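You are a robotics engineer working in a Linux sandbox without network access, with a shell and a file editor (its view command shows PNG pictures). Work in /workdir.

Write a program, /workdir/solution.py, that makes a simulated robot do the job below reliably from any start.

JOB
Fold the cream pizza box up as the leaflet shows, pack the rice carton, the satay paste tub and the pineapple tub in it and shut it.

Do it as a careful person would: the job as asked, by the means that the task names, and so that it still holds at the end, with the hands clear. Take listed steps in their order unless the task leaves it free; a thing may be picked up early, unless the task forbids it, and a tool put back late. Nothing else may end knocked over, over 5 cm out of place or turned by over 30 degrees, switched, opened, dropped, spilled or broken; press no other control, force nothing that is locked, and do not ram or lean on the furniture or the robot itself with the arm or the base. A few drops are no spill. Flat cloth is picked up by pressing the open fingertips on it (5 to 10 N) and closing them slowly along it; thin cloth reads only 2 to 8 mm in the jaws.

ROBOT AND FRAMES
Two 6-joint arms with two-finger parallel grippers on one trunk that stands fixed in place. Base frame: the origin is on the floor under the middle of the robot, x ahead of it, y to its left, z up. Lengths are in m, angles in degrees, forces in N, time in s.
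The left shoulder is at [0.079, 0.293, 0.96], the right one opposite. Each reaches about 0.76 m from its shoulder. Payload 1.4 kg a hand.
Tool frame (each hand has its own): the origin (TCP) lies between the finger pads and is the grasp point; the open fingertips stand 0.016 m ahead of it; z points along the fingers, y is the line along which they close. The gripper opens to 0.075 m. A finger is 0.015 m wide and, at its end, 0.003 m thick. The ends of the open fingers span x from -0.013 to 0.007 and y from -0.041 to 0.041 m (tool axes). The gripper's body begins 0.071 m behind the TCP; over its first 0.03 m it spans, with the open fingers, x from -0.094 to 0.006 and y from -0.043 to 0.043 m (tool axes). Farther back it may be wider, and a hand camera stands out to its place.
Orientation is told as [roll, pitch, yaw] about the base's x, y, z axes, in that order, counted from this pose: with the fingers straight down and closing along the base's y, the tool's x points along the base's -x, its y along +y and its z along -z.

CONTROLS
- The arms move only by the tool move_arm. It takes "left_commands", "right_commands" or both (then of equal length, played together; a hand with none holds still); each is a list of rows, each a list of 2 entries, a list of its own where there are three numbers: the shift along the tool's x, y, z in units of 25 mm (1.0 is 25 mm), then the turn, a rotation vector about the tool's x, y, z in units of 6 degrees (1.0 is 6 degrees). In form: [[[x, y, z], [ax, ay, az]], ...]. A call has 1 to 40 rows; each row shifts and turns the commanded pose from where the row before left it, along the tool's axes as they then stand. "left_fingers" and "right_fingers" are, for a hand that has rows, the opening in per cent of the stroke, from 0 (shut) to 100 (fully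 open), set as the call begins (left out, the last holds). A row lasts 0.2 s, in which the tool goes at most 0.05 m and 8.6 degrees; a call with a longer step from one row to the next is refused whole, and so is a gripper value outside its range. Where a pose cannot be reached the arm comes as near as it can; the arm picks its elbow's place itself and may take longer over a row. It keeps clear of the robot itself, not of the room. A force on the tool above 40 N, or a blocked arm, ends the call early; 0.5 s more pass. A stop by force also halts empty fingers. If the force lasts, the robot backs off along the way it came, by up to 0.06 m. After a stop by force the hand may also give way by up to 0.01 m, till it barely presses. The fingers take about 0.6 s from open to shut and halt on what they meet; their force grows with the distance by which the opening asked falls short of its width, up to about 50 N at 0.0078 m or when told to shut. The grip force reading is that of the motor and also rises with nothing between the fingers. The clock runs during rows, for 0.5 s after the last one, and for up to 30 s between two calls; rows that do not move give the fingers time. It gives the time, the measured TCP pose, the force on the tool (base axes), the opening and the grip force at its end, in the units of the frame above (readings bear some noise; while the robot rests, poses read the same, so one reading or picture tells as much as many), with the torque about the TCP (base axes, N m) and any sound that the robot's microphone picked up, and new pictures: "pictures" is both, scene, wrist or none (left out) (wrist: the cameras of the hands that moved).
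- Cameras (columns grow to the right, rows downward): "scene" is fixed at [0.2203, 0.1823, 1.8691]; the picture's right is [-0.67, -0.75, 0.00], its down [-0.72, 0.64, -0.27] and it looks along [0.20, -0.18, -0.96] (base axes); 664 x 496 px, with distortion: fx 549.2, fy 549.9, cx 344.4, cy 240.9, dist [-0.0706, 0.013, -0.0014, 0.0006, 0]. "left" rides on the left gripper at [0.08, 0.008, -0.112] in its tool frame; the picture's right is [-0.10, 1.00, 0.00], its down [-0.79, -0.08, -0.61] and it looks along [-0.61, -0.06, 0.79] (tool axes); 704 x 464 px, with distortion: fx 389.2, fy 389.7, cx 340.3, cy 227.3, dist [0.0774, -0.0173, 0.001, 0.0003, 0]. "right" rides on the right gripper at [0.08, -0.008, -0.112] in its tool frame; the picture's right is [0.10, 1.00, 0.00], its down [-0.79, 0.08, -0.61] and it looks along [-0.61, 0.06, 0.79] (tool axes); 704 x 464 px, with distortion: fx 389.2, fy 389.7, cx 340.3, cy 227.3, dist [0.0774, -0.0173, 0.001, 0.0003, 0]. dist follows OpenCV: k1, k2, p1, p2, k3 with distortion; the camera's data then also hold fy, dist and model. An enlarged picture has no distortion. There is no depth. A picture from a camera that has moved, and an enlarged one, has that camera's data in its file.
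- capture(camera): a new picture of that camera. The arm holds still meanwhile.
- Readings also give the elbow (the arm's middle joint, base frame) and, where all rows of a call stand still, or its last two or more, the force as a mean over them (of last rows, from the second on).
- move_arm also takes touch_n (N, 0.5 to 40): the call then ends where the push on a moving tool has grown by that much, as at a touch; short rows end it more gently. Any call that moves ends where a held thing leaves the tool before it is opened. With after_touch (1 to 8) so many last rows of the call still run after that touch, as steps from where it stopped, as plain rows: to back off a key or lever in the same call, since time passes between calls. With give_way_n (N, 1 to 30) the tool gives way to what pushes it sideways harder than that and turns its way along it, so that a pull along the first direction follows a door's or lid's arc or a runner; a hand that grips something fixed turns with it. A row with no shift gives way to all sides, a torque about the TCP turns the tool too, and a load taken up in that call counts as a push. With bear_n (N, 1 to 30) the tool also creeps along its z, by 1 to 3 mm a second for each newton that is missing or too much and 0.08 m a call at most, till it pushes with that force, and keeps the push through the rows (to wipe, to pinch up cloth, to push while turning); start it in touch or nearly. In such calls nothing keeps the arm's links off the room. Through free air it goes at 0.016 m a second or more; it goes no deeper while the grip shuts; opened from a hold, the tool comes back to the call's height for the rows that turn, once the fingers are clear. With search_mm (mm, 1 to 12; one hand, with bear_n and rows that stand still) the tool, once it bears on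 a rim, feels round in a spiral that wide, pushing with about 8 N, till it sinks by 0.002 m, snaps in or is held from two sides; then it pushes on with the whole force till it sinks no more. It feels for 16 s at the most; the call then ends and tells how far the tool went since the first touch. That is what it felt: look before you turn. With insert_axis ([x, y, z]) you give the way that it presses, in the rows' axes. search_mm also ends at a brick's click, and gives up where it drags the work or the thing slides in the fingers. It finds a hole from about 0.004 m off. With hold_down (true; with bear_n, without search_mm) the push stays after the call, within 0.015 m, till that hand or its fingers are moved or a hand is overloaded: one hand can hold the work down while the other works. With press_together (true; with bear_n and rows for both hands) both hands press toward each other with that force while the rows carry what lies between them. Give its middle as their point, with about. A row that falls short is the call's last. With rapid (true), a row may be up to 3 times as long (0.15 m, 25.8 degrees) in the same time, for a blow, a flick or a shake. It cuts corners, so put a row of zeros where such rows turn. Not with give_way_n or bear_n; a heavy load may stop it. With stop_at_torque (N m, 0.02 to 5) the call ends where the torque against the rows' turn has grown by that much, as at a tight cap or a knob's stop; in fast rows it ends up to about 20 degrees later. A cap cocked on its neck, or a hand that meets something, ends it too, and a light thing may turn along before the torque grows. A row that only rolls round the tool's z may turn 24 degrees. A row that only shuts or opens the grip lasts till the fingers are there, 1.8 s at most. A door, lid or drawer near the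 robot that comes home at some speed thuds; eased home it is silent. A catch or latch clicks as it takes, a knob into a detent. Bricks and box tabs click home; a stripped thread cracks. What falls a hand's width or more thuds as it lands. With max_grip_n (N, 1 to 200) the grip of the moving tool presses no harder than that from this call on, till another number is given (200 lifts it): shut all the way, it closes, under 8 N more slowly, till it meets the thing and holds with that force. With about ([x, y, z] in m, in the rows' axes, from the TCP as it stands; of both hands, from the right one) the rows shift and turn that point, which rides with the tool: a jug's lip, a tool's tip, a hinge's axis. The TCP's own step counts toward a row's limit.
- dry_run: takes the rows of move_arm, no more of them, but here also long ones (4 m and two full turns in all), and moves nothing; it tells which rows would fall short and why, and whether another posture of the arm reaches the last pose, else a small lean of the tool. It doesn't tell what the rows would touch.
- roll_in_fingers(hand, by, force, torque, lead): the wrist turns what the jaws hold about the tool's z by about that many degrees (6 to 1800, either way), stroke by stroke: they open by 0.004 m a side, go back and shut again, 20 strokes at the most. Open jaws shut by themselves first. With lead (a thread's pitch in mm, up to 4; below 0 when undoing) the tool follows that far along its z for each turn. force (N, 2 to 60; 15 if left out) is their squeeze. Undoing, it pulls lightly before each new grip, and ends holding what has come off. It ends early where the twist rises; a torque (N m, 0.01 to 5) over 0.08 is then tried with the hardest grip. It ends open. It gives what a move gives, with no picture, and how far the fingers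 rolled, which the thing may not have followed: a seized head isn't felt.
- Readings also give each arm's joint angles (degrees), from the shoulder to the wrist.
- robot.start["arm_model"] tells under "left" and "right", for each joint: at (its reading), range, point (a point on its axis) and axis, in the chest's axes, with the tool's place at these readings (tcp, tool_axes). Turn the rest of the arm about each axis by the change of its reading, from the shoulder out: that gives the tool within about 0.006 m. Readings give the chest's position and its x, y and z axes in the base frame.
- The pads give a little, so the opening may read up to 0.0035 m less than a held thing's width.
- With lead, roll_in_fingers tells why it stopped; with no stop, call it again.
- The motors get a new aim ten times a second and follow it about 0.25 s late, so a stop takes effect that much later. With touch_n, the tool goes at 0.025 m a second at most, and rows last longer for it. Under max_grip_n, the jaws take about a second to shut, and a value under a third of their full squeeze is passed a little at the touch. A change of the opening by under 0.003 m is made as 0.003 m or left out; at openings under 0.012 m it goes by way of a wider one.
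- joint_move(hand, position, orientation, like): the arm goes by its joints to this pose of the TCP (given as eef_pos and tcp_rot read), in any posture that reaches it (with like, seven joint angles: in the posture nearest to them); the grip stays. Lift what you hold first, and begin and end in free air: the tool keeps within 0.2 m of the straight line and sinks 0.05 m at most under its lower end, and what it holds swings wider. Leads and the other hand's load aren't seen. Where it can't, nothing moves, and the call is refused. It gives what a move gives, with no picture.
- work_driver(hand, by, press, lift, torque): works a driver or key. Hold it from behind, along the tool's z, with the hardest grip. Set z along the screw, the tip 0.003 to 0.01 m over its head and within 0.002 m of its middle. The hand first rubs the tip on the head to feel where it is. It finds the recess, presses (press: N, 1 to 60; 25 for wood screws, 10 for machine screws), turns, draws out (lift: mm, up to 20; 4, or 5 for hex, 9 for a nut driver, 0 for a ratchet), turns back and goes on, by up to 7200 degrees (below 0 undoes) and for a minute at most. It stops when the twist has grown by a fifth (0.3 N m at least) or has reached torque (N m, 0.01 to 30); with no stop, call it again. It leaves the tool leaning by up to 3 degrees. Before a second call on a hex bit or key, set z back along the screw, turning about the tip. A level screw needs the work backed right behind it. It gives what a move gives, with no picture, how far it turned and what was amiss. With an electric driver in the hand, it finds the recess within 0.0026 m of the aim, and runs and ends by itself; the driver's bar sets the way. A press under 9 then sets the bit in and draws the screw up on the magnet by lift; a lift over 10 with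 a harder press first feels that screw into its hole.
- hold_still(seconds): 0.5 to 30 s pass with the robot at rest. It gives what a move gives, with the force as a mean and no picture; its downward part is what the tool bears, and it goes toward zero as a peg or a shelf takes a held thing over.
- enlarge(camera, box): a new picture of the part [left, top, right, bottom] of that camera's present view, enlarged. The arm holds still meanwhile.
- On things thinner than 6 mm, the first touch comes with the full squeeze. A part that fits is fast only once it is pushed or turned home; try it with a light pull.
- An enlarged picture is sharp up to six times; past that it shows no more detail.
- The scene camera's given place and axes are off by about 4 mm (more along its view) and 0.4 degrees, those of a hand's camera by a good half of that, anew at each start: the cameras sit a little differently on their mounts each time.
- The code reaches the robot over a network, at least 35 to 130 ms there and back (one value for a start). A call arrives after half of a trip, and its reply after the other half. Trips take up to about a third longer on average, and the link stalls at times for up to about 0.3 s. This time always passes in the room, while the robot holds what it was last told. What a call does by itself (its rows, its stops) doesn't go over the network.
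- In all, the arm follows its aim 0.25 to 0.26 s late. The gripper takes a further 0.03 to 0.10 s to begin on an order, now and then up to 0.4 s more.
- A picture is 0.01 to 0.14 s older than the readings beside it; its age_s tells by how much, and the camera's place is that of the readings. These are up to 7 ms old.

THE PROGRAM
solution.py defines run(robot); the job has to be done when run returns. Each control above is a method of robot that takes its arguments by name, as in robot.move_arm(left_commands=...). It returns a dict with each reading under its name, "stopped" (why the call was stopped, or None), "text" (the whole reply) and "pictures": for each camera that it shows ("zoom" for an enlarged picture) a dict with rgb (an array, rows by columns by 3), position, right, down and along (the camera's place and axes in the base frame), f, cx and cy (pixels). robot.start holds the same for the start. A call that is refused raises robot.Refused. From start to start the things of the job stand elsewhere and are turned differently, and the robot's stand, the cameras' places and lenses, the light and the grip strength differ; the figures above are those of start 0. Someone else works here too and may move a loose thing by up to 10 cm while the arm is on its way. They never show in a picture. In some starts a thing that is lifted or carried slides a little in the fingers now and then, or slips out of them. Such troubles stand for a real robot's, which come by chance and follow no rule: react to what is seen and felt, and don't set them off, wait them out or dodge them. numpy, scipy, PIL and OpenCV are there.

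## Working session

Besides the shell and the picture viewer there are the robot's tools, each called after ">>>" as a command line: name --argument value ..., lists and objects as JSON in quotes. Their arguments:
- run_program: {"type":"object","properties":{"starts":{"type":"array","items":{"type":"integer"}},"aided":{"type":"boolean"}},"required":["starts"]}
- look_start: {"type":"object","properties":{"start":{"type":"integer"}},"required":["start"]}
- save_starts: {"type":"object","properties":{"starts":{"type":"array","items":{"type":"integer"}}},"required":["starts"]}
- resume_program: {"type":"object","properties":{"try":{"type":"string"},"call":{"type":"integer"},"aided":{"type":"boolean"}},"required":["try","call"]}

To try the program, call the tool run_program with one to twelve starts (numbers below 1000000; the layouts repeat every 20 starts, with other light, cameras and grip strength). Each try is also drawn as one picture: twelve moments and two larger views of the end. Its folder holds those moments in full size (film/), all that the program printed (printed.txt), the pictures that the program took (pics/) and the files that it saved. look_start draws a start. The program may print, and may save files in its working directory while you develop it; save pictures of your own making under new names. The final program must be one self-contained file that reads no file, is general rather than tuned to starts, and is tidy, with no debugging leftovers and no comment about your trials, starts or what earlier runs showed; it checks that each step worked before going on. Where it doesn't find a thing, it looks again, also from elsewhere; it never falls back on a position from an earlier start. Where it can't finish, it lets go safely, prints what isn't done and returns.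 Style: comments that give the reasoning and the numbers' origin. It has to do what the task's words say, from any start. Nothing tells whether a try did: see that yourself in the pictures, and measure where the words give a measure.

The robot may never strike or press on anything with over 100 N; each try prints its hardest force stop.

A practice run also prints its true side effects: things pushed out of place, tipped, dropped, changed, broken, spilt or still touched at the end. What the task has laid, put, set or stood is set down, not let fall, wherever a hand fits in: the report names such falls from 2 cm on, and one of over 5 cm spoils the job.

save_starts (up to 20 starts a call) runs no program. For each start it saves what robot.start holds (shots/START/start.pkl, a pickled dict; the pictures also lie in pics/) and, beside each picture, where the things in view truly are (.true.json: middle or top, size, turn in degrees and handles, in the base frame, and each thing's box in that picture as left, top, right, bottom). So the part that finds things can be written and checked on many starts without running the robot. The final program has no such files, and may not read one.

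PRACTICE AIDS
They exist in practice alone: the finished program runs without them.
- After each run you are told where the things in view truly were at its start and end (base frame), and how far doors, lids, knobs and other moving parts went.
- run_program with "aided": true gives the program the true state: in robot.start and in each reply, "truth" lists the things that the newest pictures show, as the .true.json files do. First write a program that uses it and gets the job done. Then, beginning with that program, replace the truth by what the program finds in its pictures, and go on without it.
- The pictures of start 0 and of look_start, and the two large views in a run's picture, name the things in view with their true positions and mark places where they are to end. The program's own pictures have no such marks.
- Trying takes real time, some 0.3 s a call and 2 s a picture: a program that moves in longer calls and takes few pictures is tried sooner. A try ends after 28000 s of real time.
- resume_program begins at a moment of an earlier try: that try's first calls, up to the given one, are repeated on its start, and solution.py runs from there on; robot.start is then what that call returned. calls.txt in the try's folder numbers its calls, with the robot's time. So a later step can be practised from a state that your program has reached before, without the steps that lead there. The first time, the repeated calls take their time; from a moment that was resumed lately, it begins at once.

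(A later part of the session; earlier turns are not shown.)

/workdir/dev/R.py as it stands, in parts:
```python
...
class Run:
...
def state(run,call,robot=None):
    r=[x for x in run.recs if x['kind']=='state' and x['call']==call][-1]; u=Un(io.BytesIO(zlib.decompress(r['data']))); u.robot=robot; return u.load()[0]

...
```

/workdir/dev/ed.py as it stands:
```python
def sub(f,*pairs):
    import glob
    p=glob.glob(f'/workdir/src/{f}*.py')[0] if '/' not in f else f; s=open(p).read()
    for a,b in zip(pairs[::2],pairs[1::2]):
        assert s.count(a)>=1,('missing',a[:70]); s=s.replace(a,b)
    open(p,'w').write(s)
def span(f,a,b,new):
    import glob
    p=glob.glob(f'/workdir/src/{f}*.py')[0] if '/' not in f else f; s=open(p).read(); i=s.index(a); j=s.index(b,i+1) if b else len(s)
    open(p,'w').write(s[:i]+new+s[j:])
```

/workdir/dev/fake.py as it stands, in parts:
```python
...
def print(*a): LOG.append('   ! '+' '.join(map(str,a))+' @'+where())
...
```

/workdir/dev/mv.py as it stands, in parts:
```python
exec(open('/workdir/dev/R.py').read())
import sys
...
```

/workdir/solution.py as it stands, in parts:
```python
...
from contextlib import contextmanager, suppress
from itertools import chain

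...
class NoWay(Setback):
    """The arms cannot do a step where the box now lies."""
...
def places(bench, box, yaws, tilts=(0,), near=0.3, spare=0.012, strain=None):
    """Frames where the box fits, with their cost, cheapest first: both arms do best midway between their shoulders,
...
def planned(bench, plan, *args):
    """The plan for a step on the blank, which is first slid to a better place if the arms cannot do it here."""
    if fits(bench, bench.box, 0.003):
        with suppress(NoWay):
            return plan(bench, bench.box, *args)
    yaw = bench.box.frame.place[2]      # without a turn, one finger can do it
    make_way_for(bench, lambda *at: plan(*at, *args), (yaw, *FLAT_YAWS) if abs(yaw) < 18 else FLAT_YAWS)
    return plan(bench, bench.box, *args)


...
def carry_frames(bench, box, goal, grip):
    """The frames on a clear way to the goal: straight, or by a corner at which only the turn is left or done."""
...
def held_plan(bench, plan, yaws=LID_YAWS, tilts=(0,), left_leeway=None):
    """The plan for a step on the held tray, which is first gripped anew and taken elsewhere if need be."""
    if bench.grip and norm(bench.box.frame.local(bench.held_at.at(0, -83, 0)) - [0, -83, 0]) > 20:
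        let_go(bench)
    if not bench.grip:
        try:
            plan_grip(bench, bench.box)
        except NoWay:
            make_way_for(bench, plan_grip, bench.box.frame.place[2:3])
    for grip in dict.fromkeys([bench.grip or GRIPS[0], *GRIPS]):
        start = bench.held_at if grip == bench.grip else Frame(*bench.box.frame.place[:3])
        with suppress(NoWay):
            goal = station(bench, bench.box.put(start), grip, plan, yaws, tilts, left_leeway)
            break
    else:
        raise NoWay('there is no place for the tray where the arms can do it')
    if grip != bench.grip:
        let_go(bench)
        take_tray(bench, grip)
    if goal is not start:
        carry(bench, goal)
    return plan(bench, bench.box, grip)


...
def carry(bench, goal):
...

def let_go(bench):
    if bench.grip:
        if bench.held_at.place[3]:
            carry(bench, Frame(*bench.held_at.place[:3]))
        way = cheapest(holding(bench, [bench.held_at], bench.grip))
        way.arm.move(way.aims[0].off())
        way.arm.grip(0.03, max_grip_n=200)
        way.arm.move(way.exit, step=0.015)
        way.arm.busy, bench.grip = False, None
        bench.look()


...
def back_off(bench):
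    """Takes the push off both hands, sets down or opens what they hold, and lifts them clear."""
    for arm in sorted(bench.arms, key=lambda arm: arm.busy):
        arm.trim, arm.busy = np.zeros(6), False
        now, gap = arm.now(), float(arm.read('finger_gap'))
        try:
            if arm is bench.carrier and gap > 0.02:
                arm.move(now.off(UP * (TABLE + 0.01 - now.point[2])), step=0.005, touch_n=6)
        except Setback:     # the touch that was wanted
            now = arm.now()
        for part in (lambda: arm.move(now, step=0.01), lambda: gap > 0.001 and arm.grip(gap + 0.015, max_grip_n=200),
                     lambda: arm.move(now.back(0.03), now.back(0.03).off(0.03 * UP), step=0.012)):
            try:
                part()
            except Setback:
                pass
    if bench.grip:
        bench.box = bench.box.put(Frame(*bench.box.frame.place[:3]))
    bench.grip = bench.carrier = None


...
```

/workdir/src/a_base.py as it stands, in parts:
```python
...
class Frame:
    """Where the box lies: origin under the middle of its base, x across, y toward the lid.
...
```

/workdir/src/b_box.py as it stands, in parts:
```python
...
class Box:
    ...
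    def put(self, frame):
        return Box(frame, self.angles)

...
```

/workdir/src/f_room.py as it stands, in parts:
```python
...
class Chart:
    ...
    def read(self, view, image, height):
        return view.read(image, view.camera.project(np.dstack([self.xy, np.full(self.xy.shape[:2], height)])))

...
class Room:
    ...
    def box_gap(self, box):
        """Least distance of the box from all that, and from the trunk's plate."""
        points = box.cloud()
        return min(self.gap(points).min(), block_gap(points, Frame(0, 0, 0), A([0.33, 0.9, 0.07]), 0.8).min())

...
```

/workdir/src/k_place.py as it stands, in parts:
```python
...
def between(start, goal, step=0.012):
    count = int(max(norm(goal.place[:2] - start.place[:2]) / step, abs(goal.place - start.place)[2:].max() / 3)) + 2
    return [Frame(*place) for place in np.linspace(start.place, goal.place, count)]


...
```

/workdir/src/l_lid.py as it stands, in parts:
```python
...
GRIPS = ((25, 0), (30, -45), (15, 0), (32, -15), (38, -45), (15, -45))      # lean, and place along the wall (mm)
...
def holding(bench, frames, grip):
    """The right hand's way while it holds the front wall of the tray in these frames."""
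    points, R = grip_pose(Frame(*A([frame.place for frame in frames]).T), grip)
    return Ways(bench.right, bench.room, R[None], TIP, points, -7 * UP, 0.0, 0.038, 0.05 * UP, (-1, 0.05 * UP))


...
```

```bash
cd /workdir; cat src/f_room.py; cat > /tmp/w6c.py <<'E'
exec(open('/workdir/dev/R.py').read())
r=Run('102_start6'); b=state(r,885)
box=b.box.put(b.held_at); flat=Frame(*b.held_at.place[:3])
print(b.held_at.place,b.grip,b.box.frame.place,[round(b.room.box_gap(box.put(f))*1000) for f in between(b.held_at,flat)],len(holding(b,between(b.held_at,flat),b.grip).cost))
for g in GRIPS: print(g,[len(holding(b,[f],g).cost) for f in between(b.held_at,flat)])
E
python3 /tmp/w6c.py;  sed -n '/^\[885/,/^\[906/p' runs/102_start6/log.txt | cut -c1-120
```

```text
# ---------------------------------------------------------------------------------------------------- the room

class Chart:
    """A square of the table as cells seen from above, for finding things that may be anywhere in it."""

    def __init__(self, middle, half, cell):
        self.cell, self.middle, offsets = cell, A(middle[:2]), np.arange(-half, half + 1e-6, cell)
        self.xy = self.middle + np.stack(np.meshgrid(offsets, offsets, indexing='ij'), -1)

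    def read(self, view, image, height):
        return view.read(image, view.camera.project(np.dstack([self.xy, np.full(self.xy.shape[:2], height)])))

    def fused(self, views, image_of, height):
        """The mean over the views that see each cell; nil where none does."""
        total = sum(self.read(view, image_of(view) * view.open, height) for view in views)
        return total / np.maximum(sum(self.read(view, view.open, height) for view in views), 0.5)

    def patch(self, shapes, grow=0.0):
        """Mask of these convex outlines (m, about its middle), or of a ring of this width round them."""
        size = int((max(abs(shape[:, :2]).max() for shape in shapes) + grow) / self.cell) + 2
        inside = np.zeros((2 * size + 1,) * 2, np.uint8)
        for shape in shapes:
            corners = ((shape[:, 1::-1] / self.cell + size) * 16).round().astype(np.int32)
            cv2.fillConvexPoly(inside, cv2.convexHull(corners), 1, shift=4)
        beyond = cv2.distanceTransform(1 - inside, cv2.DIST_L2, 3) * self.cell
        return (inside == 0) & (beyond <= grow) if grow else inside

    def mean(self, signal, shapes, ring=0.0):
        """For each cell, the signal's mean under the shapes (or the ring round them) when they are put there."""
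        patch = self.patch(shapes, ring).astype(np.float32)
        return cv2.filter2D(signal, -1, patch / patch.sum(), borderType=cv2.BORDER_CONSTANT)

    def within(self, distance):
        return norm(self.xy - self.middle) < distance

    def best(self, score_at, yaws, allowed):
        """The best score in the maps that score_at gives for each yaw, and its place, to a fraction of a cell."""
        allowed = np.pad(allowed[1:-1, 1:-1], 1)
        score, yaw = max(((score_at(yaw), yaw) for yaw in yaws), key=lambda tried: tried[0][allowed].max())
        i, j = np.unravel_index(np.where(allowed, score, -9).argmax(), score.shape)
        shift = [np.clip((c - a) / (2 * max(2 * b - a - c, 1e-6)), -0.5, 0.5)
                 for a, b, c in (score[i - 1:i + 2, j], score[i, j - 1:j + 2])]
        return float(score[i, j]), Frame(*self.xy[i, j] + self.cell * A(shift), yaw)


def strip(x, y, yaw):
    return block(x, y, (0,)) @ turn(UP, yaw).T


def seek_box(views, box, swing, within):
    """Finds the box, folded as it is, within this distance and turn of where it was. Returns it and a score to 1."""
    chart, level = Chart(box.frame.place, min(within + 0.36, 0.7), 0.004), TABLE + CARD / 1000
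    signals = [chart.read(view, 1.0 * view.card - view.table, level) for view in views]

    def score_at(yaw):
        solids, total = box.put(box.frame.moved(dyaw=yaw)).solids(), 0
        for view, signal in zip(views, signals):
            eye = view.camera.position
            shadows = [(eye + (s - eye) * col((eye[2] - level) / np.maximum(eye[2] - s[:, 2], (eye[2] - level) / 2)))
                       [:, :2] - chart.middle for s in solids]
            total = total + chart.mean(signal, shadows) - chart.mean(signal, shadows, 0.025)
        return total / (2 * len(views))

    score, found = chart.best(score_at, np.arange(-swing, swing + 1, 3), chart.within(within))
    return box.put(Frame(*found.place + [0, 0, *box.frame.place[2:]])), score


def blank_in(view, box):
    """The flat blank, moved by up to a centimetre so that it fits this view."""
    return refine([view], box, {}, (0.01, 0.01, 3, 0), (0, 0), (8, 5, 3, 2), shades=False)[0]


class Item:
    """A thing to pack. It is found by the white label on its top and the hues round that, whose bounds are rim.

    The tubs differ only in that one is yellow. This decides which is which, but never hides one: both go in alike.
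    """

    def __init__(self, name, size, label, rim, yellow, spot):
        self.name, self.size, self.label, self.rim, self.yellow, self.spot = name, A(size), label, A(rim), yellow, spot
        self.round = size[0] == size[1]
        self.frame, self.foot, self.packed = None, TABLE + BOARD_SIZE[2], False

    def spot_in(self, box):
        """Its frame and the height of its foot once it is packed."""
        return Frame(*box.frame.at(*self.spot, 0)[:2], box.frame.place[2]), TABLE + CARD / 1000

    def outline(self, frame, foot, levels):
        """Points round it, were it standing there; the levels run from 0 at its foot to 2 at its top."""
        ring = heading(np.arange(0, 360, 45))[:, :2] if self.round else block((-1, 0, 1), (-1, 1), (0,))[:, :2]
        return frame.at(500 * self.size * A([(x, y, z) for x, y in ring for z in levels])) + UP * (foot - TABLE)

    def seek(self, view, near, within, foot, others):
        """Its place, were it standing at the height foot and clear of the others, and a score up to 1. What the view
        does not show counts neither for nor against a place."""
        chart, wide = Chart(near, within + 0.07, 0.002), within > 0.03
        rim_like = ((view.hue > self.rim[0]) & (view.hue < self.rim[1])).all(-1)
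        layers = np.dstack([view.open, view.light + view.hue[..., 1], rim_like, view.hue]) * col(view.open)
        layers = chart.read(view, layers, foot + self.size[2])

        def score_at(yaw):      # a white label is far brighter in blue light than any of the rims
            sums = [chart.mean(layers, [self.label @ turn(UP, yaw).T], ring) for ring in (0, 0.005)]
            label, rim = (each[..., 1:] / np.maximum(each[..., :1], 0.05) for each in sums)
            off_hue = 4 * np.maximum(norm(label[..., 2:] - LABEL_HUE) - 0.13, 0) + np.maximum(0.7 - rim[..., 1], 0) + \
                wide * self.yellow * np.clip(rim[..., 3] + 0.35, -0.15, 0.15)
            in_view = np.interp(np.minimum(*sums)[..., 0], (0.25, 0.45, 1), (0, 0.87, 1))
            return in_view * (np.tanh((label - rim)[..., 0] / 0.7) - off_hue)

        allowed = chart.within(within)
        for other in others if wide else ():
            allowed &= norm(chart.xy - other.frame.place[:2]) > 0.028
        score, frame = chart.best(score_at, [0] if self.round else np.arange(0, 180, 6), allowed)
        return (score, frame) if self.round else chart.best(score_at, frame.place[2] + np.arange(-4, 5), allowed)


# Sizes (m) and hues as the pictures show them. The spots (box frame, mm) leave 16 mm or more between the things.
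BOARD_SIZE, LEAFLET_SIZE, LEAFLET_LEAN = A([0.15, 0.25, 0.009]), A([0.193, 0.42, 0.265]), 20
CARTON = (0.11, 0.05, 0.03), block((-0.049, 0.049), (-0.0175, 0.0175), (0,)), ((-0.8, -0.8), (0.11, -0.01))
TUB = (0.052, 0.052, 0.033), heading(np.arange(0, 360, 15)) * 0.02, ((0.3, -2.5), (0.8, 0.05))
ITEMS = [('rice carton', *CARTON, 0, (0, 38)), ('satay paste tub', *TUB, -1, (-34, -30)),
         ('pineapple tub', *TUB, 1, (34, -30))]


def block_gap(points, frame, size, foot=TABLE):
    """Distance of points from an upright block."""
    beyond = abs(frame.local(points) / 1000 - UP * (foot - TABLE + size[2] / 2)) - size / 2
    return norm(np.maximum(beyond, 0)) + np.minimum(beyond.max(-1), 0)


class Room:
    """What lies round the box. Edge and leaflet are frames whose x points away from the robot."""

    def __init__(self):
        self.edge = self.board = None
        self.leaflet = Frame(0.46, 0, 0)        # till it is seen, the arms keep to the near part of their reach
        self.items = [Item(*item) for item in ITEMS]

    def survey(self, views, blank):
        """Finds the table's near edge, the leaflet's foot and the board; returns what is still missing."""
        chart = Chart((0.5, 0.05), 0.6, 0.004)
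        table = np.max([chart.read(view, view.table & view.open, TABLE) for view in views], 0)
        paper = chart.fused(views, lambda view: 1.0 - view.like(BOARD_HUE, 0.11) - 2.0 * view.table, TABLE)
        flat = blank.frame.local(np.dstack([chart.xy, np.full(table.shape, TABLE)]))
        paper[np.max([panel.depth(flat) for panel in PANELS.values()], 0) > -6] = -0.5
        wood = chart.fused(views, lambda view: 1.0 * view.like(BOARD_HUE, 0.11) - view.table, TABLE + BOARD_SIZE[2])

        def edge(yaw):
            return chart.mean(table, [strip((0, 0.04), (-0.35, 0.35), yaw)]) - \
                3 * chart.mean(table, [strip((-0.06, -0.004), (-0.35, 0.35), yaw)])

        def leaflet(yaw):       # paper behind the line, table in front of it and at both its ends
            half = LEAFLET_SIZE[1] / 2
            ends = [strip((0, 0.03), (s * (half + 0.02), s * (half + 0.05)), yaw) for s in (-1, 1)]
            return 0.5 * chart.mean(paper, [strip((0.002, 0.04), (-half, half), yaw)]) - \
                0.3 * chart.mean(paper, [strip((-0.03, -0.002), (-half, half), yaw)]) - 0.2 * chart.mean(paper, ends)

        def board(yaw):         # the floor is wooden too, but there the wood goes on beyond the outline
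            outline = [strip(*np.outer(BOARD_SIZE[:2], (-0.5, 0.5)), yaw)]
            return (chart.mean(wood, outline) - chart.mean(np.maximum(wood, 3 * wood), outline, 0.015)) / 2

        missing, ahead = [], chart.xy[..., 0]       # the wall behind the table is beyond reach, and is left out
        for name, score_at, yaws, allowed, least in (
                ('edge', edge, np.arange(-3, 4), ahead < 0.45, 0.2),
                ('leaflet', leaflet, np.arange(-24, 25, 1.5), (ahead > 0.4) & (ahead < 0.85), 0.55),
                ('board', board, np.arange(0, 180, 3), chart.within(0.55), 0.4)):
            score, frame = chart.best(score_at, yaws, allowed)
            if score > least:
                setattr(self, name, frame)
            else:
                missing.append(name)
        return missing

    def gap(self, points, but=None):
        """Distance of points from the leaflet (taken as endless sideways), the board and the things but one."""
        x, _, z = np.moveaxis(self.leaflet.local(points) / 1000, -1, 0)
        gaps = [np.maximum(z * sind(LEAFLET_LEAN) - x * cosd(LEAFLET_LEAN), z - LEAFLET_SIZE[2])]
        gaps += [block_gap(points, self.board, BOARD_SIZE)] if self.board else []
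        gaps += [block_gap(points, item.frame, item.size, item.foot) for item in self.items
                 if item.frame and item is not but and not item.packed]
        return np.min(gaps, 0)

    def box_gap(self, box):
        """Least distance of the box from all that, and from the trunk's plate."""
        points = box.cloud()
        return min(self.gap(points).min(), block_gap(points, Frame(0, 0, 0), A([0.33, 0.9, 0.07]), 0.8).min())

    def inside(self, points):
        """How far points lie inside the table's edge."""
        return self.edge.local(points)[..., 0] / 1000
[ 0.37   0.155 55.    10.   ] (25, 0) [ 0.37   0.152 55.095  9.101] [2, -5, -13, -20, -29] 1
(25, 0) [1, 1, 1, 1, 1]
(30, -45) [1, 1, 1, 1, 1]
(15, 0) [0, 0, 0, 0, 0]
(32, -15) [1, 1, 1, 1, 1]
(38, -45) [1, 1, 1, 1, 1]
(15, -45) [1, 1, 1, 1, 1]
[885 1346]   true [ 0.369  0.154 55.215  9.99 ] F90 T81 I99 B37 fl-7 s-91 fe-90 be-91 s+89 fe+90 be+90 w+88 | err 1.5 -1
[885 1346] fold_wing -1 mem 325
[885 1346] let_go mem 325
[885 1346] carry [ 0.37   0.155 55.     0.   ] mem 325
[885 1346] !! folding the wing-: the tray cannot be taken there
[885 1346] back_off mem 325
[888 1354]    ~ fold_lid/back_off/play None ['left hand out of reach, approached as far as the arm can: row 6 (row 6: jo
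[902 1378]   true [ 0.381  0.153 58.052  4.   ] F89 T81 I98 B42 fl-7 s-91 fe-90 be-91 s+89 fe+90 be+90 w+88 | err 1.7 4.
[902 1378] fold_wing -1 mem 325
[902 1378] let_go mem 325
[902 1378] take_tray (25, 0) mem 325
[906 1388]   true [ 0.382  0.153 57.052  3.   ] F89 T81 I98 B42 fl-7 s-91 fe-90 be-91 s+89 fe+90 be+90 w+88 | err 0.3 1.
```

```bash
cd /workdir; cat > /tmp/e2.py <<'E'
exec(open('/workdir/dev/ed.py').read())
sub('a_','from itertools import chain','from itertools import chain, islice')
sub('l_','''        start = bench.held_at if grip == bench.grip else Frame(*bench.box.frame.place[:3])
        with suppress(NoWay):
''','''        with suppress(NoWay):
            start = bench.held_at if grip == bench.grip else level_place(bench)
''','''def let_go(bench):
    if bench.grip:
        if bench.held_at.place[3]:
            carry(bench, Frame(*bench.held_at.place[:3]))
''','''def level_place(bench):
    """The nearest place where the tray can stand on the table; tipped, its lid may reach over the trunk's plate."""
    if not (bench.grip and bench.held_at.place[3]):
        return Frame(*bench.box.frame.place[:3])
    box, (x, y, yaw, _) = bench.box.put(bench.held_at), bench.held_at.place
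    others = islice(places(bench, box, yaw - np.arange(0, 50, 10), near=3), 0, 120, 3)
    for frame, _ in chain([(Frame(x, y, yaw), 0)], others):
        with suppress(NoWay):
            carry_frames(bench, box, frame, bench.grip)
            return frame
    raise NoWay('the tray cannot be set down')


def set_level(bench):
    if bench.grip and bench.held_at.place[3]:
        carry(bench, level_place(bench))


def let_go(bench):
    if bench.grip:
        set_level(bench)
''')
sub('n_','''        arm.trim, arm.busy = np.zeros(6), False
''','''        if arm is bench.right:
            with suppress(Setback, GiveUp):
                set_level(bench)
        arm.trim, arm.busy = np.zeros(6), False
''')
E
python3 /tmp/e2.py; cat src/d_cam.py src/e_cal.py; dev/mk plain=1; awk 'length>120{print FILENAME": "FNR": "length}' src/*.py; python3 -m pyflakes solution.py 2>&1 | head
```

```text
# ----------------------------------------------------------------------------------------------------- cameras

class Camera:
    """A lens and its pose; the columns of R are the picture's right, down and line of sight."""

    def __init__(self, picture, position, R):
        self.picture, self.position, self.R = picture, position, R
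        self.size = A(picture['rgb'].shape[1::-1])

    @classmethod
    def told(cls, picture):
        R = Rotation.from_matrix(A([picture['right'], picture['down'], picture['along']]).T).as_matrix()
        return cls(picture, A(picture['position'], float), R)

    def nudged(self, by):
        """Shifted (mm) and turned (degrees) in its own axes."""
        return Camera(self.picture, self.position + self.R @ by[:3] / 1000, self.R @ turn(by[3:]))

    def project(self, points):
        """Pixels of the points; those behind the camera or far off its axis land well outside the picture."""
        v, lens = (points - self.position) @ self.R, self.picture
        z = np.maximum(v[..., 2], 0.5 * np.hypot(v[..., 0], v[..., 1]) + 1e-6)
        x, y = v[..., 0] / z, v[..., 1] / z
        k1, k2, p1, p2, _ = lens.get('dist', np.zeros(5))
        r = x * x + y * y
        gain = 1 + k1 * r + k2 * r * r
        x, y = x * gain + 2 * p1 * x * y + p2 * (r + 2 * x * x), y * gain + p1 * (r + 2 * y * y) + 2 * p2 * x * y
        return np.stack([lens['f'] * x + lens['cx'], lens.get('fy', lens['f']) * y + lens['cy']], -1)

    def sees(self, pixels, border=3):
        return ((pixels > border) & (pixels < self.size - 1 - border)).all(-1)

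    def cover(self, solids, grow):
        """Mask of what these convex solids hide."""
        mask = np.zeros(self.size[::-1], np.uint8)
        for corners in solids:
            corners = corners[(corners - self.position) @ self.R[:, 2] > 0.01]
            if len(corners) > 2:
                cv2.fillConvexPoly(mask, cv2.convexHull(self.project(corners).astype(np.int32)), 1)
        return cv2.dilate(mask, np.ones((2 * grow + 1,) * 2, np.uint8)) > 0


def hand_solids(p, R, gap, parts=1):
    """Corner points of both fingers with their carriages, of the rail, and of the first parts of the palm."""
    finger = np.vstack([FINGER, block((-96, 13), (0, 31), (-45, -68))]) / 1000 + Y * gap / 2
    palm = [block((-94, 10), (-50, 50), (-66, -90))] + PALM[1:parts]
    return [p + v @ R.T for v in [finger, finger * [1, -1, 1]] + [v / 1000 for v in palm]]


TRUNK = block((-0.1, 0.165), (-0.45, 0.45), (0.8, 0.865))     # the plate that the arms stand on

# Hues as log(red/green), log(blue/green), counted from the table's own, which takes out a camera's colour cast.
CARD_HUE, BOARD_HUE, LABEL_HUE = (0.24, -0.03), (0.43, -0.24), (0.18, 0.08)


class View:
    """A picture, sorted into table, card and the rest. solids is what of the robot may be in the way."""

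    def __init__(self, camera, solids, tint=None):
        self.camera, self.open = camera, ~camera.cover(solids, 6)
        rgb = cv2.GaussianBlur(camera.picture['rgb'].astype(np.float32), (0, 0), 0.8) + 2
        hue = np.log(rgb[..., ::2] / rgb[..., 1:2])
        lit = self.open & (rgb[..., 1] > 22) & (rgb.max(-1) < 254)
        if tint is None:            # the table is the greenest large surface
            green = hue[lit & (abs(hue + 0.17) < 0.19).all(-1)]
            tint = np.median(green[green[:, 0] <= np.percentile(green[:, 0], 25)], 0) if len(green) else A([-.14, -.18])
        like = hue[lit & (abs(hue - tint) < 0.06).all(-1)]
        self.tint = np.median(like, 0) if len(like) > 5000 else tint
        self.hue, self.light = hue - self.tint, np.log(rgb[..., 1])
        red, blue = np.moveaxis(self.hue, -1, 0)
        self.table = lit & (abs(red) < 0.11) & (abs(blue) < 0.14)
        self.card = lit & (red > 0.15) & (red < 0.38) & (blue < 0.02) & (blue > -0.25)
        # Red beyond the table's share is nil on the table, sunlit or shaded, and mixes linearly across an edge.
        beyond = (rgb[..., 0] * np.exp(-self.tint[0]) - rgb[..., 1]) / np.expm1(CARD_HUE[0])
        self.rise = self._slope(beyond) / cv2.GaussianBlur(rgb[..., 1], (0, 0), 5)[..., None]
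        self.shade = self._slope(self.light)

    @staticmethod
    def _slope(image):
        return np.stack([cv2.Sobel(image.astype(np.float32), cv2.CV_32F, *d, scale=1 / 8) for d in ((1, 0), (0, 1))], -1)

    def like(self, hue, within):
        return self.open & (norm(self.hue - hue) < within)

    def read(self, image, pixels):
        """The image at these pixels; nil outside it."""
        flat = pixels.reshape(-1, 2).astype(np.float32)
        flat = np.resize(flat, (len(flat) // 1000 + 1, 1000, 2))
        values = cv2.remap(image.astype(np.float32, copy=False), flat, None, cv2.INTER_LINEAR)
        return values.reshape(-1, *image.shape[2:])[:pixels.size // 2].reshape(pixels.shape[:-1] + image.shape[2:])

    def edge(self, pixels, normals):
        """How clearly card ends at these pixels against the table, and how clearly the shade changes there."""
        against_table = -dot(self.read(self.rise, pixels), normals) * self.read(self.table, pixels + 4 * normals)
        return np.maximum(against_table, 0) / 0.12, abs(dot(self.read(self.shade, pixels), normals)) / 0.07


def contour(box, camera, names):
    """The named panels' edges as this camera sees them: points, pixels, outward normals in the picture, whether
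    each is an outline (a crease is one only where both its panels lie to the same side), and its panel."""
    parts = []
    for name in names:
        flat, inward, crease = EDGES[name]
        (R, o), parent = box.placed(name), box.placed(PANELS[name].parent)[0]
        points = o[..., None, :] + flat @ np.swapaxes(R, -1, -2) / 1000
        own, beside = inward @ np.swapaxes(R, -1, -2), -inward @ np.swapaxes(parent, -1, -2)
        face, sight = R[..., None, :, 2], unit(points - camera.position)
        out = unit(np.cross(np.cross(own, face), sight))
        out *= -col(np.sign(dot(out, own)))
        outline = ~crease | (dot(out, beside) < -0.15)
        # A cut face that looks up is lit and counts as card; one that looks sideways is nearly black and does not.
        counted = np.where(dot(own, sight) > 0, np.clip(0.25 - own[..., 2], 0, 1), 1)
        points = points + np.where(col(crease), out, face * col(np.sign(dot(out, face)) * (2 * counted - 1))) * CARD / 2000
        parts.append(np.broadcast_arrays(points, out, col(outline), col([CREASES.index(name)] * len(flat))))
    shape = np.broadcast_shapes(*(p[0].shape[:-2] for p in parts))
    points, out, outline, panel = (np.concatenate([np.broadcast_to(v, shape + v.shape[-2:]) for v in column], -2)
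                                   for column in zip(*parts))
    pixels = camera.project(points)
    return points, pixels, unit(camera.project(points + out / 1000) - pixels + 1e-9), outline[..., 0], panel[..., 0]


def in_sight(view, box, points, pixels, names=PANELS):
    seen = view.camera.sees(pixels, 6) & (view.read(view.open, pixels) > 0.5) & (points[..., 2] > TABLE - 0.003)
    seen[seen] = ~box.hides(view.camera.position, points[seen], names)
    return seen


def support(views, box, names, still):
    """How well the pictures bear out the named panels: about 1 for each edge point that is where the box has it,
    below 0 where there is no edge or bare table; still is the box whose other panels may hide them. Also
    returns how many points were in sight."""
    score = count = 0
    for view in views:
        points, pixels, normals, outline, _ = contour(box, view.camera, names)
        seen = outline & in_sight(view, still, points, pixels, [n for n in PANELS if box is still or n not in names])
        colour, shade = view.edge(pixels, normals)
        bare = view.read(view.table, pixels - 3 * normals) * view.read(view.table, pixels - normals)
        found = np.maximum(np.minimum(colour, 1), 0.8 * np.minimum(shade, 1) * (1 - bare))
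        score, count = score + (seen * (found - 0.35 - 0.5 * bare)).sum(-1), count + seen.sum(-1)
    return score, count


def agreement(views, box, names=CREASES):
    """The share of these panels' edges in sight that the pictures show; too few of them tell nothing against it."""
    score, count = support(views, box, names, box)
    return (score + 3) / (count + 10) + 0.35


def scan(views, box, ranges, without=()):
    """Tries all angles of one crease, or of two in a row, within the ranges given, and keeps the best. Where the
    pictures leave it open, those that the box has now are preferred. The panels in without are not looked at."""
    names, values = [n for n in family(next(iter(ranges))) if n not in without], []
    for name, (low, high) in ranges.items():        # steps that move the farthest edge by 2.5 mm for each crease
        panel = PANELS[name]
        lever = max(norm(np.cross(PANELS[n].points - panel.pivot, panel.axis)).max() for n in family(name))
        values.append(steps(low, high, np.degrees((1.5 + len(ranges)) / lever)))
    tried = dict(zip(ranges, grid(*values)))
    score = np.concatenate([support(views, box.bent({n: v[i:i + 200] for n, v in tried.items()}), names, box)[0]
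                            for i in range(0, len(tried[names[0]]), 200)])
    score += sum(5 * np.exp(-((v - box[name]) / 12) ** 2) for name, v in tried.items())
    return box.bent({name: v[score.argmax()] for name, v in tried.items()})


def refine(views, box, free, place, slack, reaches=(5, 3, 2, 2), shades=True, names=CREASES):
    """Gauss-Newton fit of the box's edges to the pictures'.

    free: the creases that may turn, with the spread (degrees) of their prior; place: that of x, y, yaw and tilt;
    slack: that of each camera's pose (mm, degrees). reaches: how far (pixels) edges are sought, round by round.
    Returns the box, the cameras, the number of edge points that fit, and the information matrix.
    """
    spread = np.r_[list(free.values()), place, np.tile(np.repeat(slack, 3), len(views))] + 1e-9
    first, n, x = box, len(free), np.zeros(len(spread))
    cameras = [view.camera for view in views]
    for reach in reaches:
        rows, misses = [], []
        for k, (view, camera) in enumerate(zip(views, cameras)):
            points, pixels, normals, outline, panel = contour(box, camera, names)
            seen = outline & view.camera.sees(pixels, 6) & (view.read(view.open, pixels) > 0.5)
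            seen[seen] = ~box.hides(camera.position, points[seen])
            points, pixels, normals, panel = points[seen], pixels[seen], normals[seen], panel[seen]
            offsets = np.arange(-reach - 1.5, reach + 1.6, 0.5)
            colour, shade = view.edge(pixels[:, None] + normals[:, None] * col(offsets), normals[:, None])
            strength = np.where(col(colour.max(1, initial=0) > 0.6), colour, shade * shades)
            best = (np.minimum(strength, 2 + strength / 5) * np.exp(-(offsets / (reach + 1)) ** 2)).argmax(1)
            peak = strength ** 4 * (abs(offsets - col(offsets[best])) < 1.6)
            found = strength[np.arange(len(best)), best] > 0.6
            pull = np.stack([dot(camera.project(points + d * 1e-4) - pixels, normals) for d in np.eye(3)], -1) * 1e4

            def swing(axis, through):       # pixels per degree
                return np.radians(dot(pull, np.cross(axis, points - through)))

            J = np.zeros((len(points), len(x)))
            for i, name in enumerate(free):
                J[:, i] = swing(box.along(name, PANELS[name].axis), box.at(name, PANELS[name].pivot)) * \
                    np.isin(panel, [CREASES.index(m) for m in family(name)])
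            J[:, n:n + 4] = np.c_[pull[:, :2], swing(UP, box.frame.origin), swing(box.frame.ex, box.frame.at(0, -88, 0))]
            J[:, n + 4 + 6 * k:][:, :6] = -np.c_[pull @ camera.R / 1000, A([swing(a, camera.position)
                                                                           for a in camera.R.T]).T]
            rows.append(J[found])
            misses.append(dot(peak[found], offsets) / peak[found].sum(1))
        J, miss, change = np.vstack(rows) * spread, np.concatenate(misses), np.zeros(len(x))
        for _ in range(4):      # neighbouring points err alike, so each counts as if good to 1.5 pixels only
            weight = 1 / (1 + ((miss - J @ change) / (0.3 * reach)) ** 2) / max(1.5, reach / 2) ** 2
            information = J.T @ (J * col(weight))
            change = np.linalg.solve(information + np.eye(len(x)), J.T @ (weight * miss) - x / spread)
        x = x + change * spread
        box = Box(Frame(*first.frame.place + x[n:n + 4]), first.angles).bent({m: first[m] + d for m, d in zip(free, x)})
        cameras = [view.camera.nudged(d) for view, d in zip(views, x[n + 4:].reshape(-1, 6))]
    return box, cameras, int((abs(miss - J @ change) < 1).sum()), information / np.outer(spread, spread)


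# All that the creases can do. The front wall's two upper ones are 7 mm apart, so that only their sum shows.
RANGES = [{name: (-5, 110)} for name in ('side-', 'side+')] + \
    [{name: (-45, 125)} for name in CREASES if 'ear' in name] + \
    [{'front': (-3, 95), 'inner': (-50, 125)}, {'back': (-3, 93), 'lid': (-5, 97)}] + \
    [{name: (-15, 125)} for name in ('wing-', 'wing+', 'flap')]


def fit_box(views, box, ranges):
    """The box fitted to the pictures: first its place, by the panels that have not been bent, then the others."""
    tilt, open_ones = 2 * bool(box.frame.place[3]), [family(next(iter(each))) for each in ranges]
    sure = [name for name in CREASES if not any(name in names for names in open_ones)]
    box = refine(views, box, {}, (0.01, 0.01, 3, tilt), (0.5, 0.1), (12, 8, 5, 3), names=sure)[0]
    for k, each in enumerate(ranges):
        box = scan(views, box, each, sum(open_ones[k + 1:], []))
    return refine(views, box, dict.fromkeys(CREASES, 4), (0.003, 0.003, 1, tilt), (1.2, 0.25))[0]


def mended(views, box):
    """The box with any panel that the pictures do not bear out put where they have it."""
    for ranges in RANGES:
        names = family(next(iter(ranges)))
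        if agreement(views, box, names) < 0.4:
            other = fit_box(views, scan(views, box, ranges), [])
            if support(views, other, CREASES, other)[0] > support(views, box, CREASES, box)[0] + 15:
                box = other
    return box

# ------------------------------------------------------------------------------------------------- calibration
# The hands and their cameras lie up to some degrees from where they are read. The flat blank is a pattern of known
# shape, so pictures of it from many postures tell each arm's errors, and with them where its fingertips truly are.

SCENE_SPREAD = A([4, 4, 8, 0.4, 0.4, 0.4])
VIEW_NOISE = A([0.6] * 3 + [0.1] * 3)       # mm, degrees: what the error model leaves unexplained in one posture


def carried(camera, start, end):
    """The camera after what it rides on has gone from the pose start to end."""
    Q = end[1] @ start[1].T
    return Camera(camera.picture, end[0] + Q @ (camera.position - start[0]), Q @ camera.R)


def difference(a, b):
    return np.r_[(b.position - a.position) @ a.R * 1000, turned(a.R, b.R)]


class Shot:
    """A picture with what is needed to work out its camera's true pose."""

    def __init__(self, picture, arm):
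        self.told, self.arm = Camera.told(picture), arm
        self.q = ik(arm.told, *arm.read_pose())[0] if arm else None

    def camera(self, errors):
        if not self.arm:
            return self.told.nudged(errors)
        read = Posture(self.arm.told, self.q)
        true = Posture(Foot(self.arm.side, errors[18:]), self.q + bend(self.q, self.arm.told, errors))
        return carried(self.told, (read.p, read.R), (true.p, true.R)).nudged(errors[12:18])


def aim_at_blank(view, box):
    """The camera turned so that the flat blank falls where the picture has it (tried in steps of 1.5 degrees)."""
    points, pixels, normals, outline, _ = contour(box, view.camera, CREASES)
    ahead = outline & (unit(points - view.camera.position) @ view.camera.R[:, 2] > 0.55)
    points, normals = points[ahead][::3], normals[ahead][::3]
    signal = cv2.GaussianBlur(1.0 * view.card - view.table, (0, 0), 4)
    turns = np.stack(grid(*[np.arange(-r, r + 1, 1.5) for r in (12, 12, 10.5)]), -1)
    R, eye = view.camera.R, view.camera.position
    pixels = view.camera.project(eye + (points - eye) @ R @ turn(turns) @ R.T)
    inside, outside = (view.read(signal, pixels + d * normals) for d in (-8, 8))
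    score = np.minimum(inside, -outside).sum(1)
    return view.camera.nudged(np.r_[0, 0, 0, turns[score.argmax()]])


def sight_blank(view, box, rough):
    """The camera's pose as the flat blank shows it and that pose's weight, or None if too little of it fits."""
    if rough:
        view.camera = aim_at_blank(view, box)
    _, (camera,), fitting, information = refine([view], box, {}, (0, 0, 0, 0), (20, 4),
                                                (12, 8, 5, 3, 2, 2) if rough else (6, 4, 2, 2), shades=False)
    points, pixels, _, outline, _ = contour(box, camera, CREASES)
    if fitting < max(50, 0.55 * (outline & in_sight(view, box, points, pixels)).sum()):
        return None
    covariance = np.linalg.inv(information[4:, 4:] + 1e-5 * np.eye(6)) + np.diag(VIEW_NOISE ** 2)
    return camera, np.linalg.cholesky(np.linalg.inv(covariance)).T


def fit_errors(rig, sightings):
    """Both arms' errors, the scene camera's and the blank's places, from (shot, blank's frame, camera, weight)."""
    frames = list({id(s[1]): s[1] for s in sightings}.values())
    spread = np.r_[ERROR_SPREAD, ERROR_SPREAD, SCENE_SPREAD, [0.05, 0.05, 5] * len(frames)]

    def split(x):
        left, right, scene, moves = np.split(x * spread, np.cumsum([len(ERROR_SPREAD)] * 2 + [len(SCENE_SPREAD)]))
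        return ({rig.left: ERROR_MEAN + left, rig.right: ERROR_MEAN + right, None: scene},
                [f.moved(*d) for f, d in zip(frames, moves.reshape(-1, 3))])

    def misses(x):
        errors, moved = split(x)
        out = [x]
        for shot, frame, camera, weight in sightings:
            truly = moved[frames.index(frame)]
            seen = carried(camera, (frame.origin, frame.R), (truly.origin, truly.R))
            miss = weight @ difference(seen, shot.camera(errors[shot.arm]))
            out.append(miss / np.sqrt(1 + norm(miss) / 6))      # one bad picture must not spoil the rest
        return np.concatenate(out)

    return split(least_squares(misses, np.zeros(len(spread)), max_nfev=15, ftol=1e-4).x)

2921 lines
src/d_cam.py: 81: 121
src/d_cam.py: 114: 123
src/d_cam.py: 197: 121
src/g_route.py: 42: 125
src/j_tray.py: 76: 121
src/j_tray.py: 80: 125
src/j_tray.py: 103: 124
src/j_tray.py: 110: 121
src/j_tray.py: 111: 125
src/j_tray.py: 212: 125
src/l_lid.py: 273: 123
src/m_pack.py: 6: 122
src/m_pack.py: 20: 123
python3.13: No module named pyflakes
```

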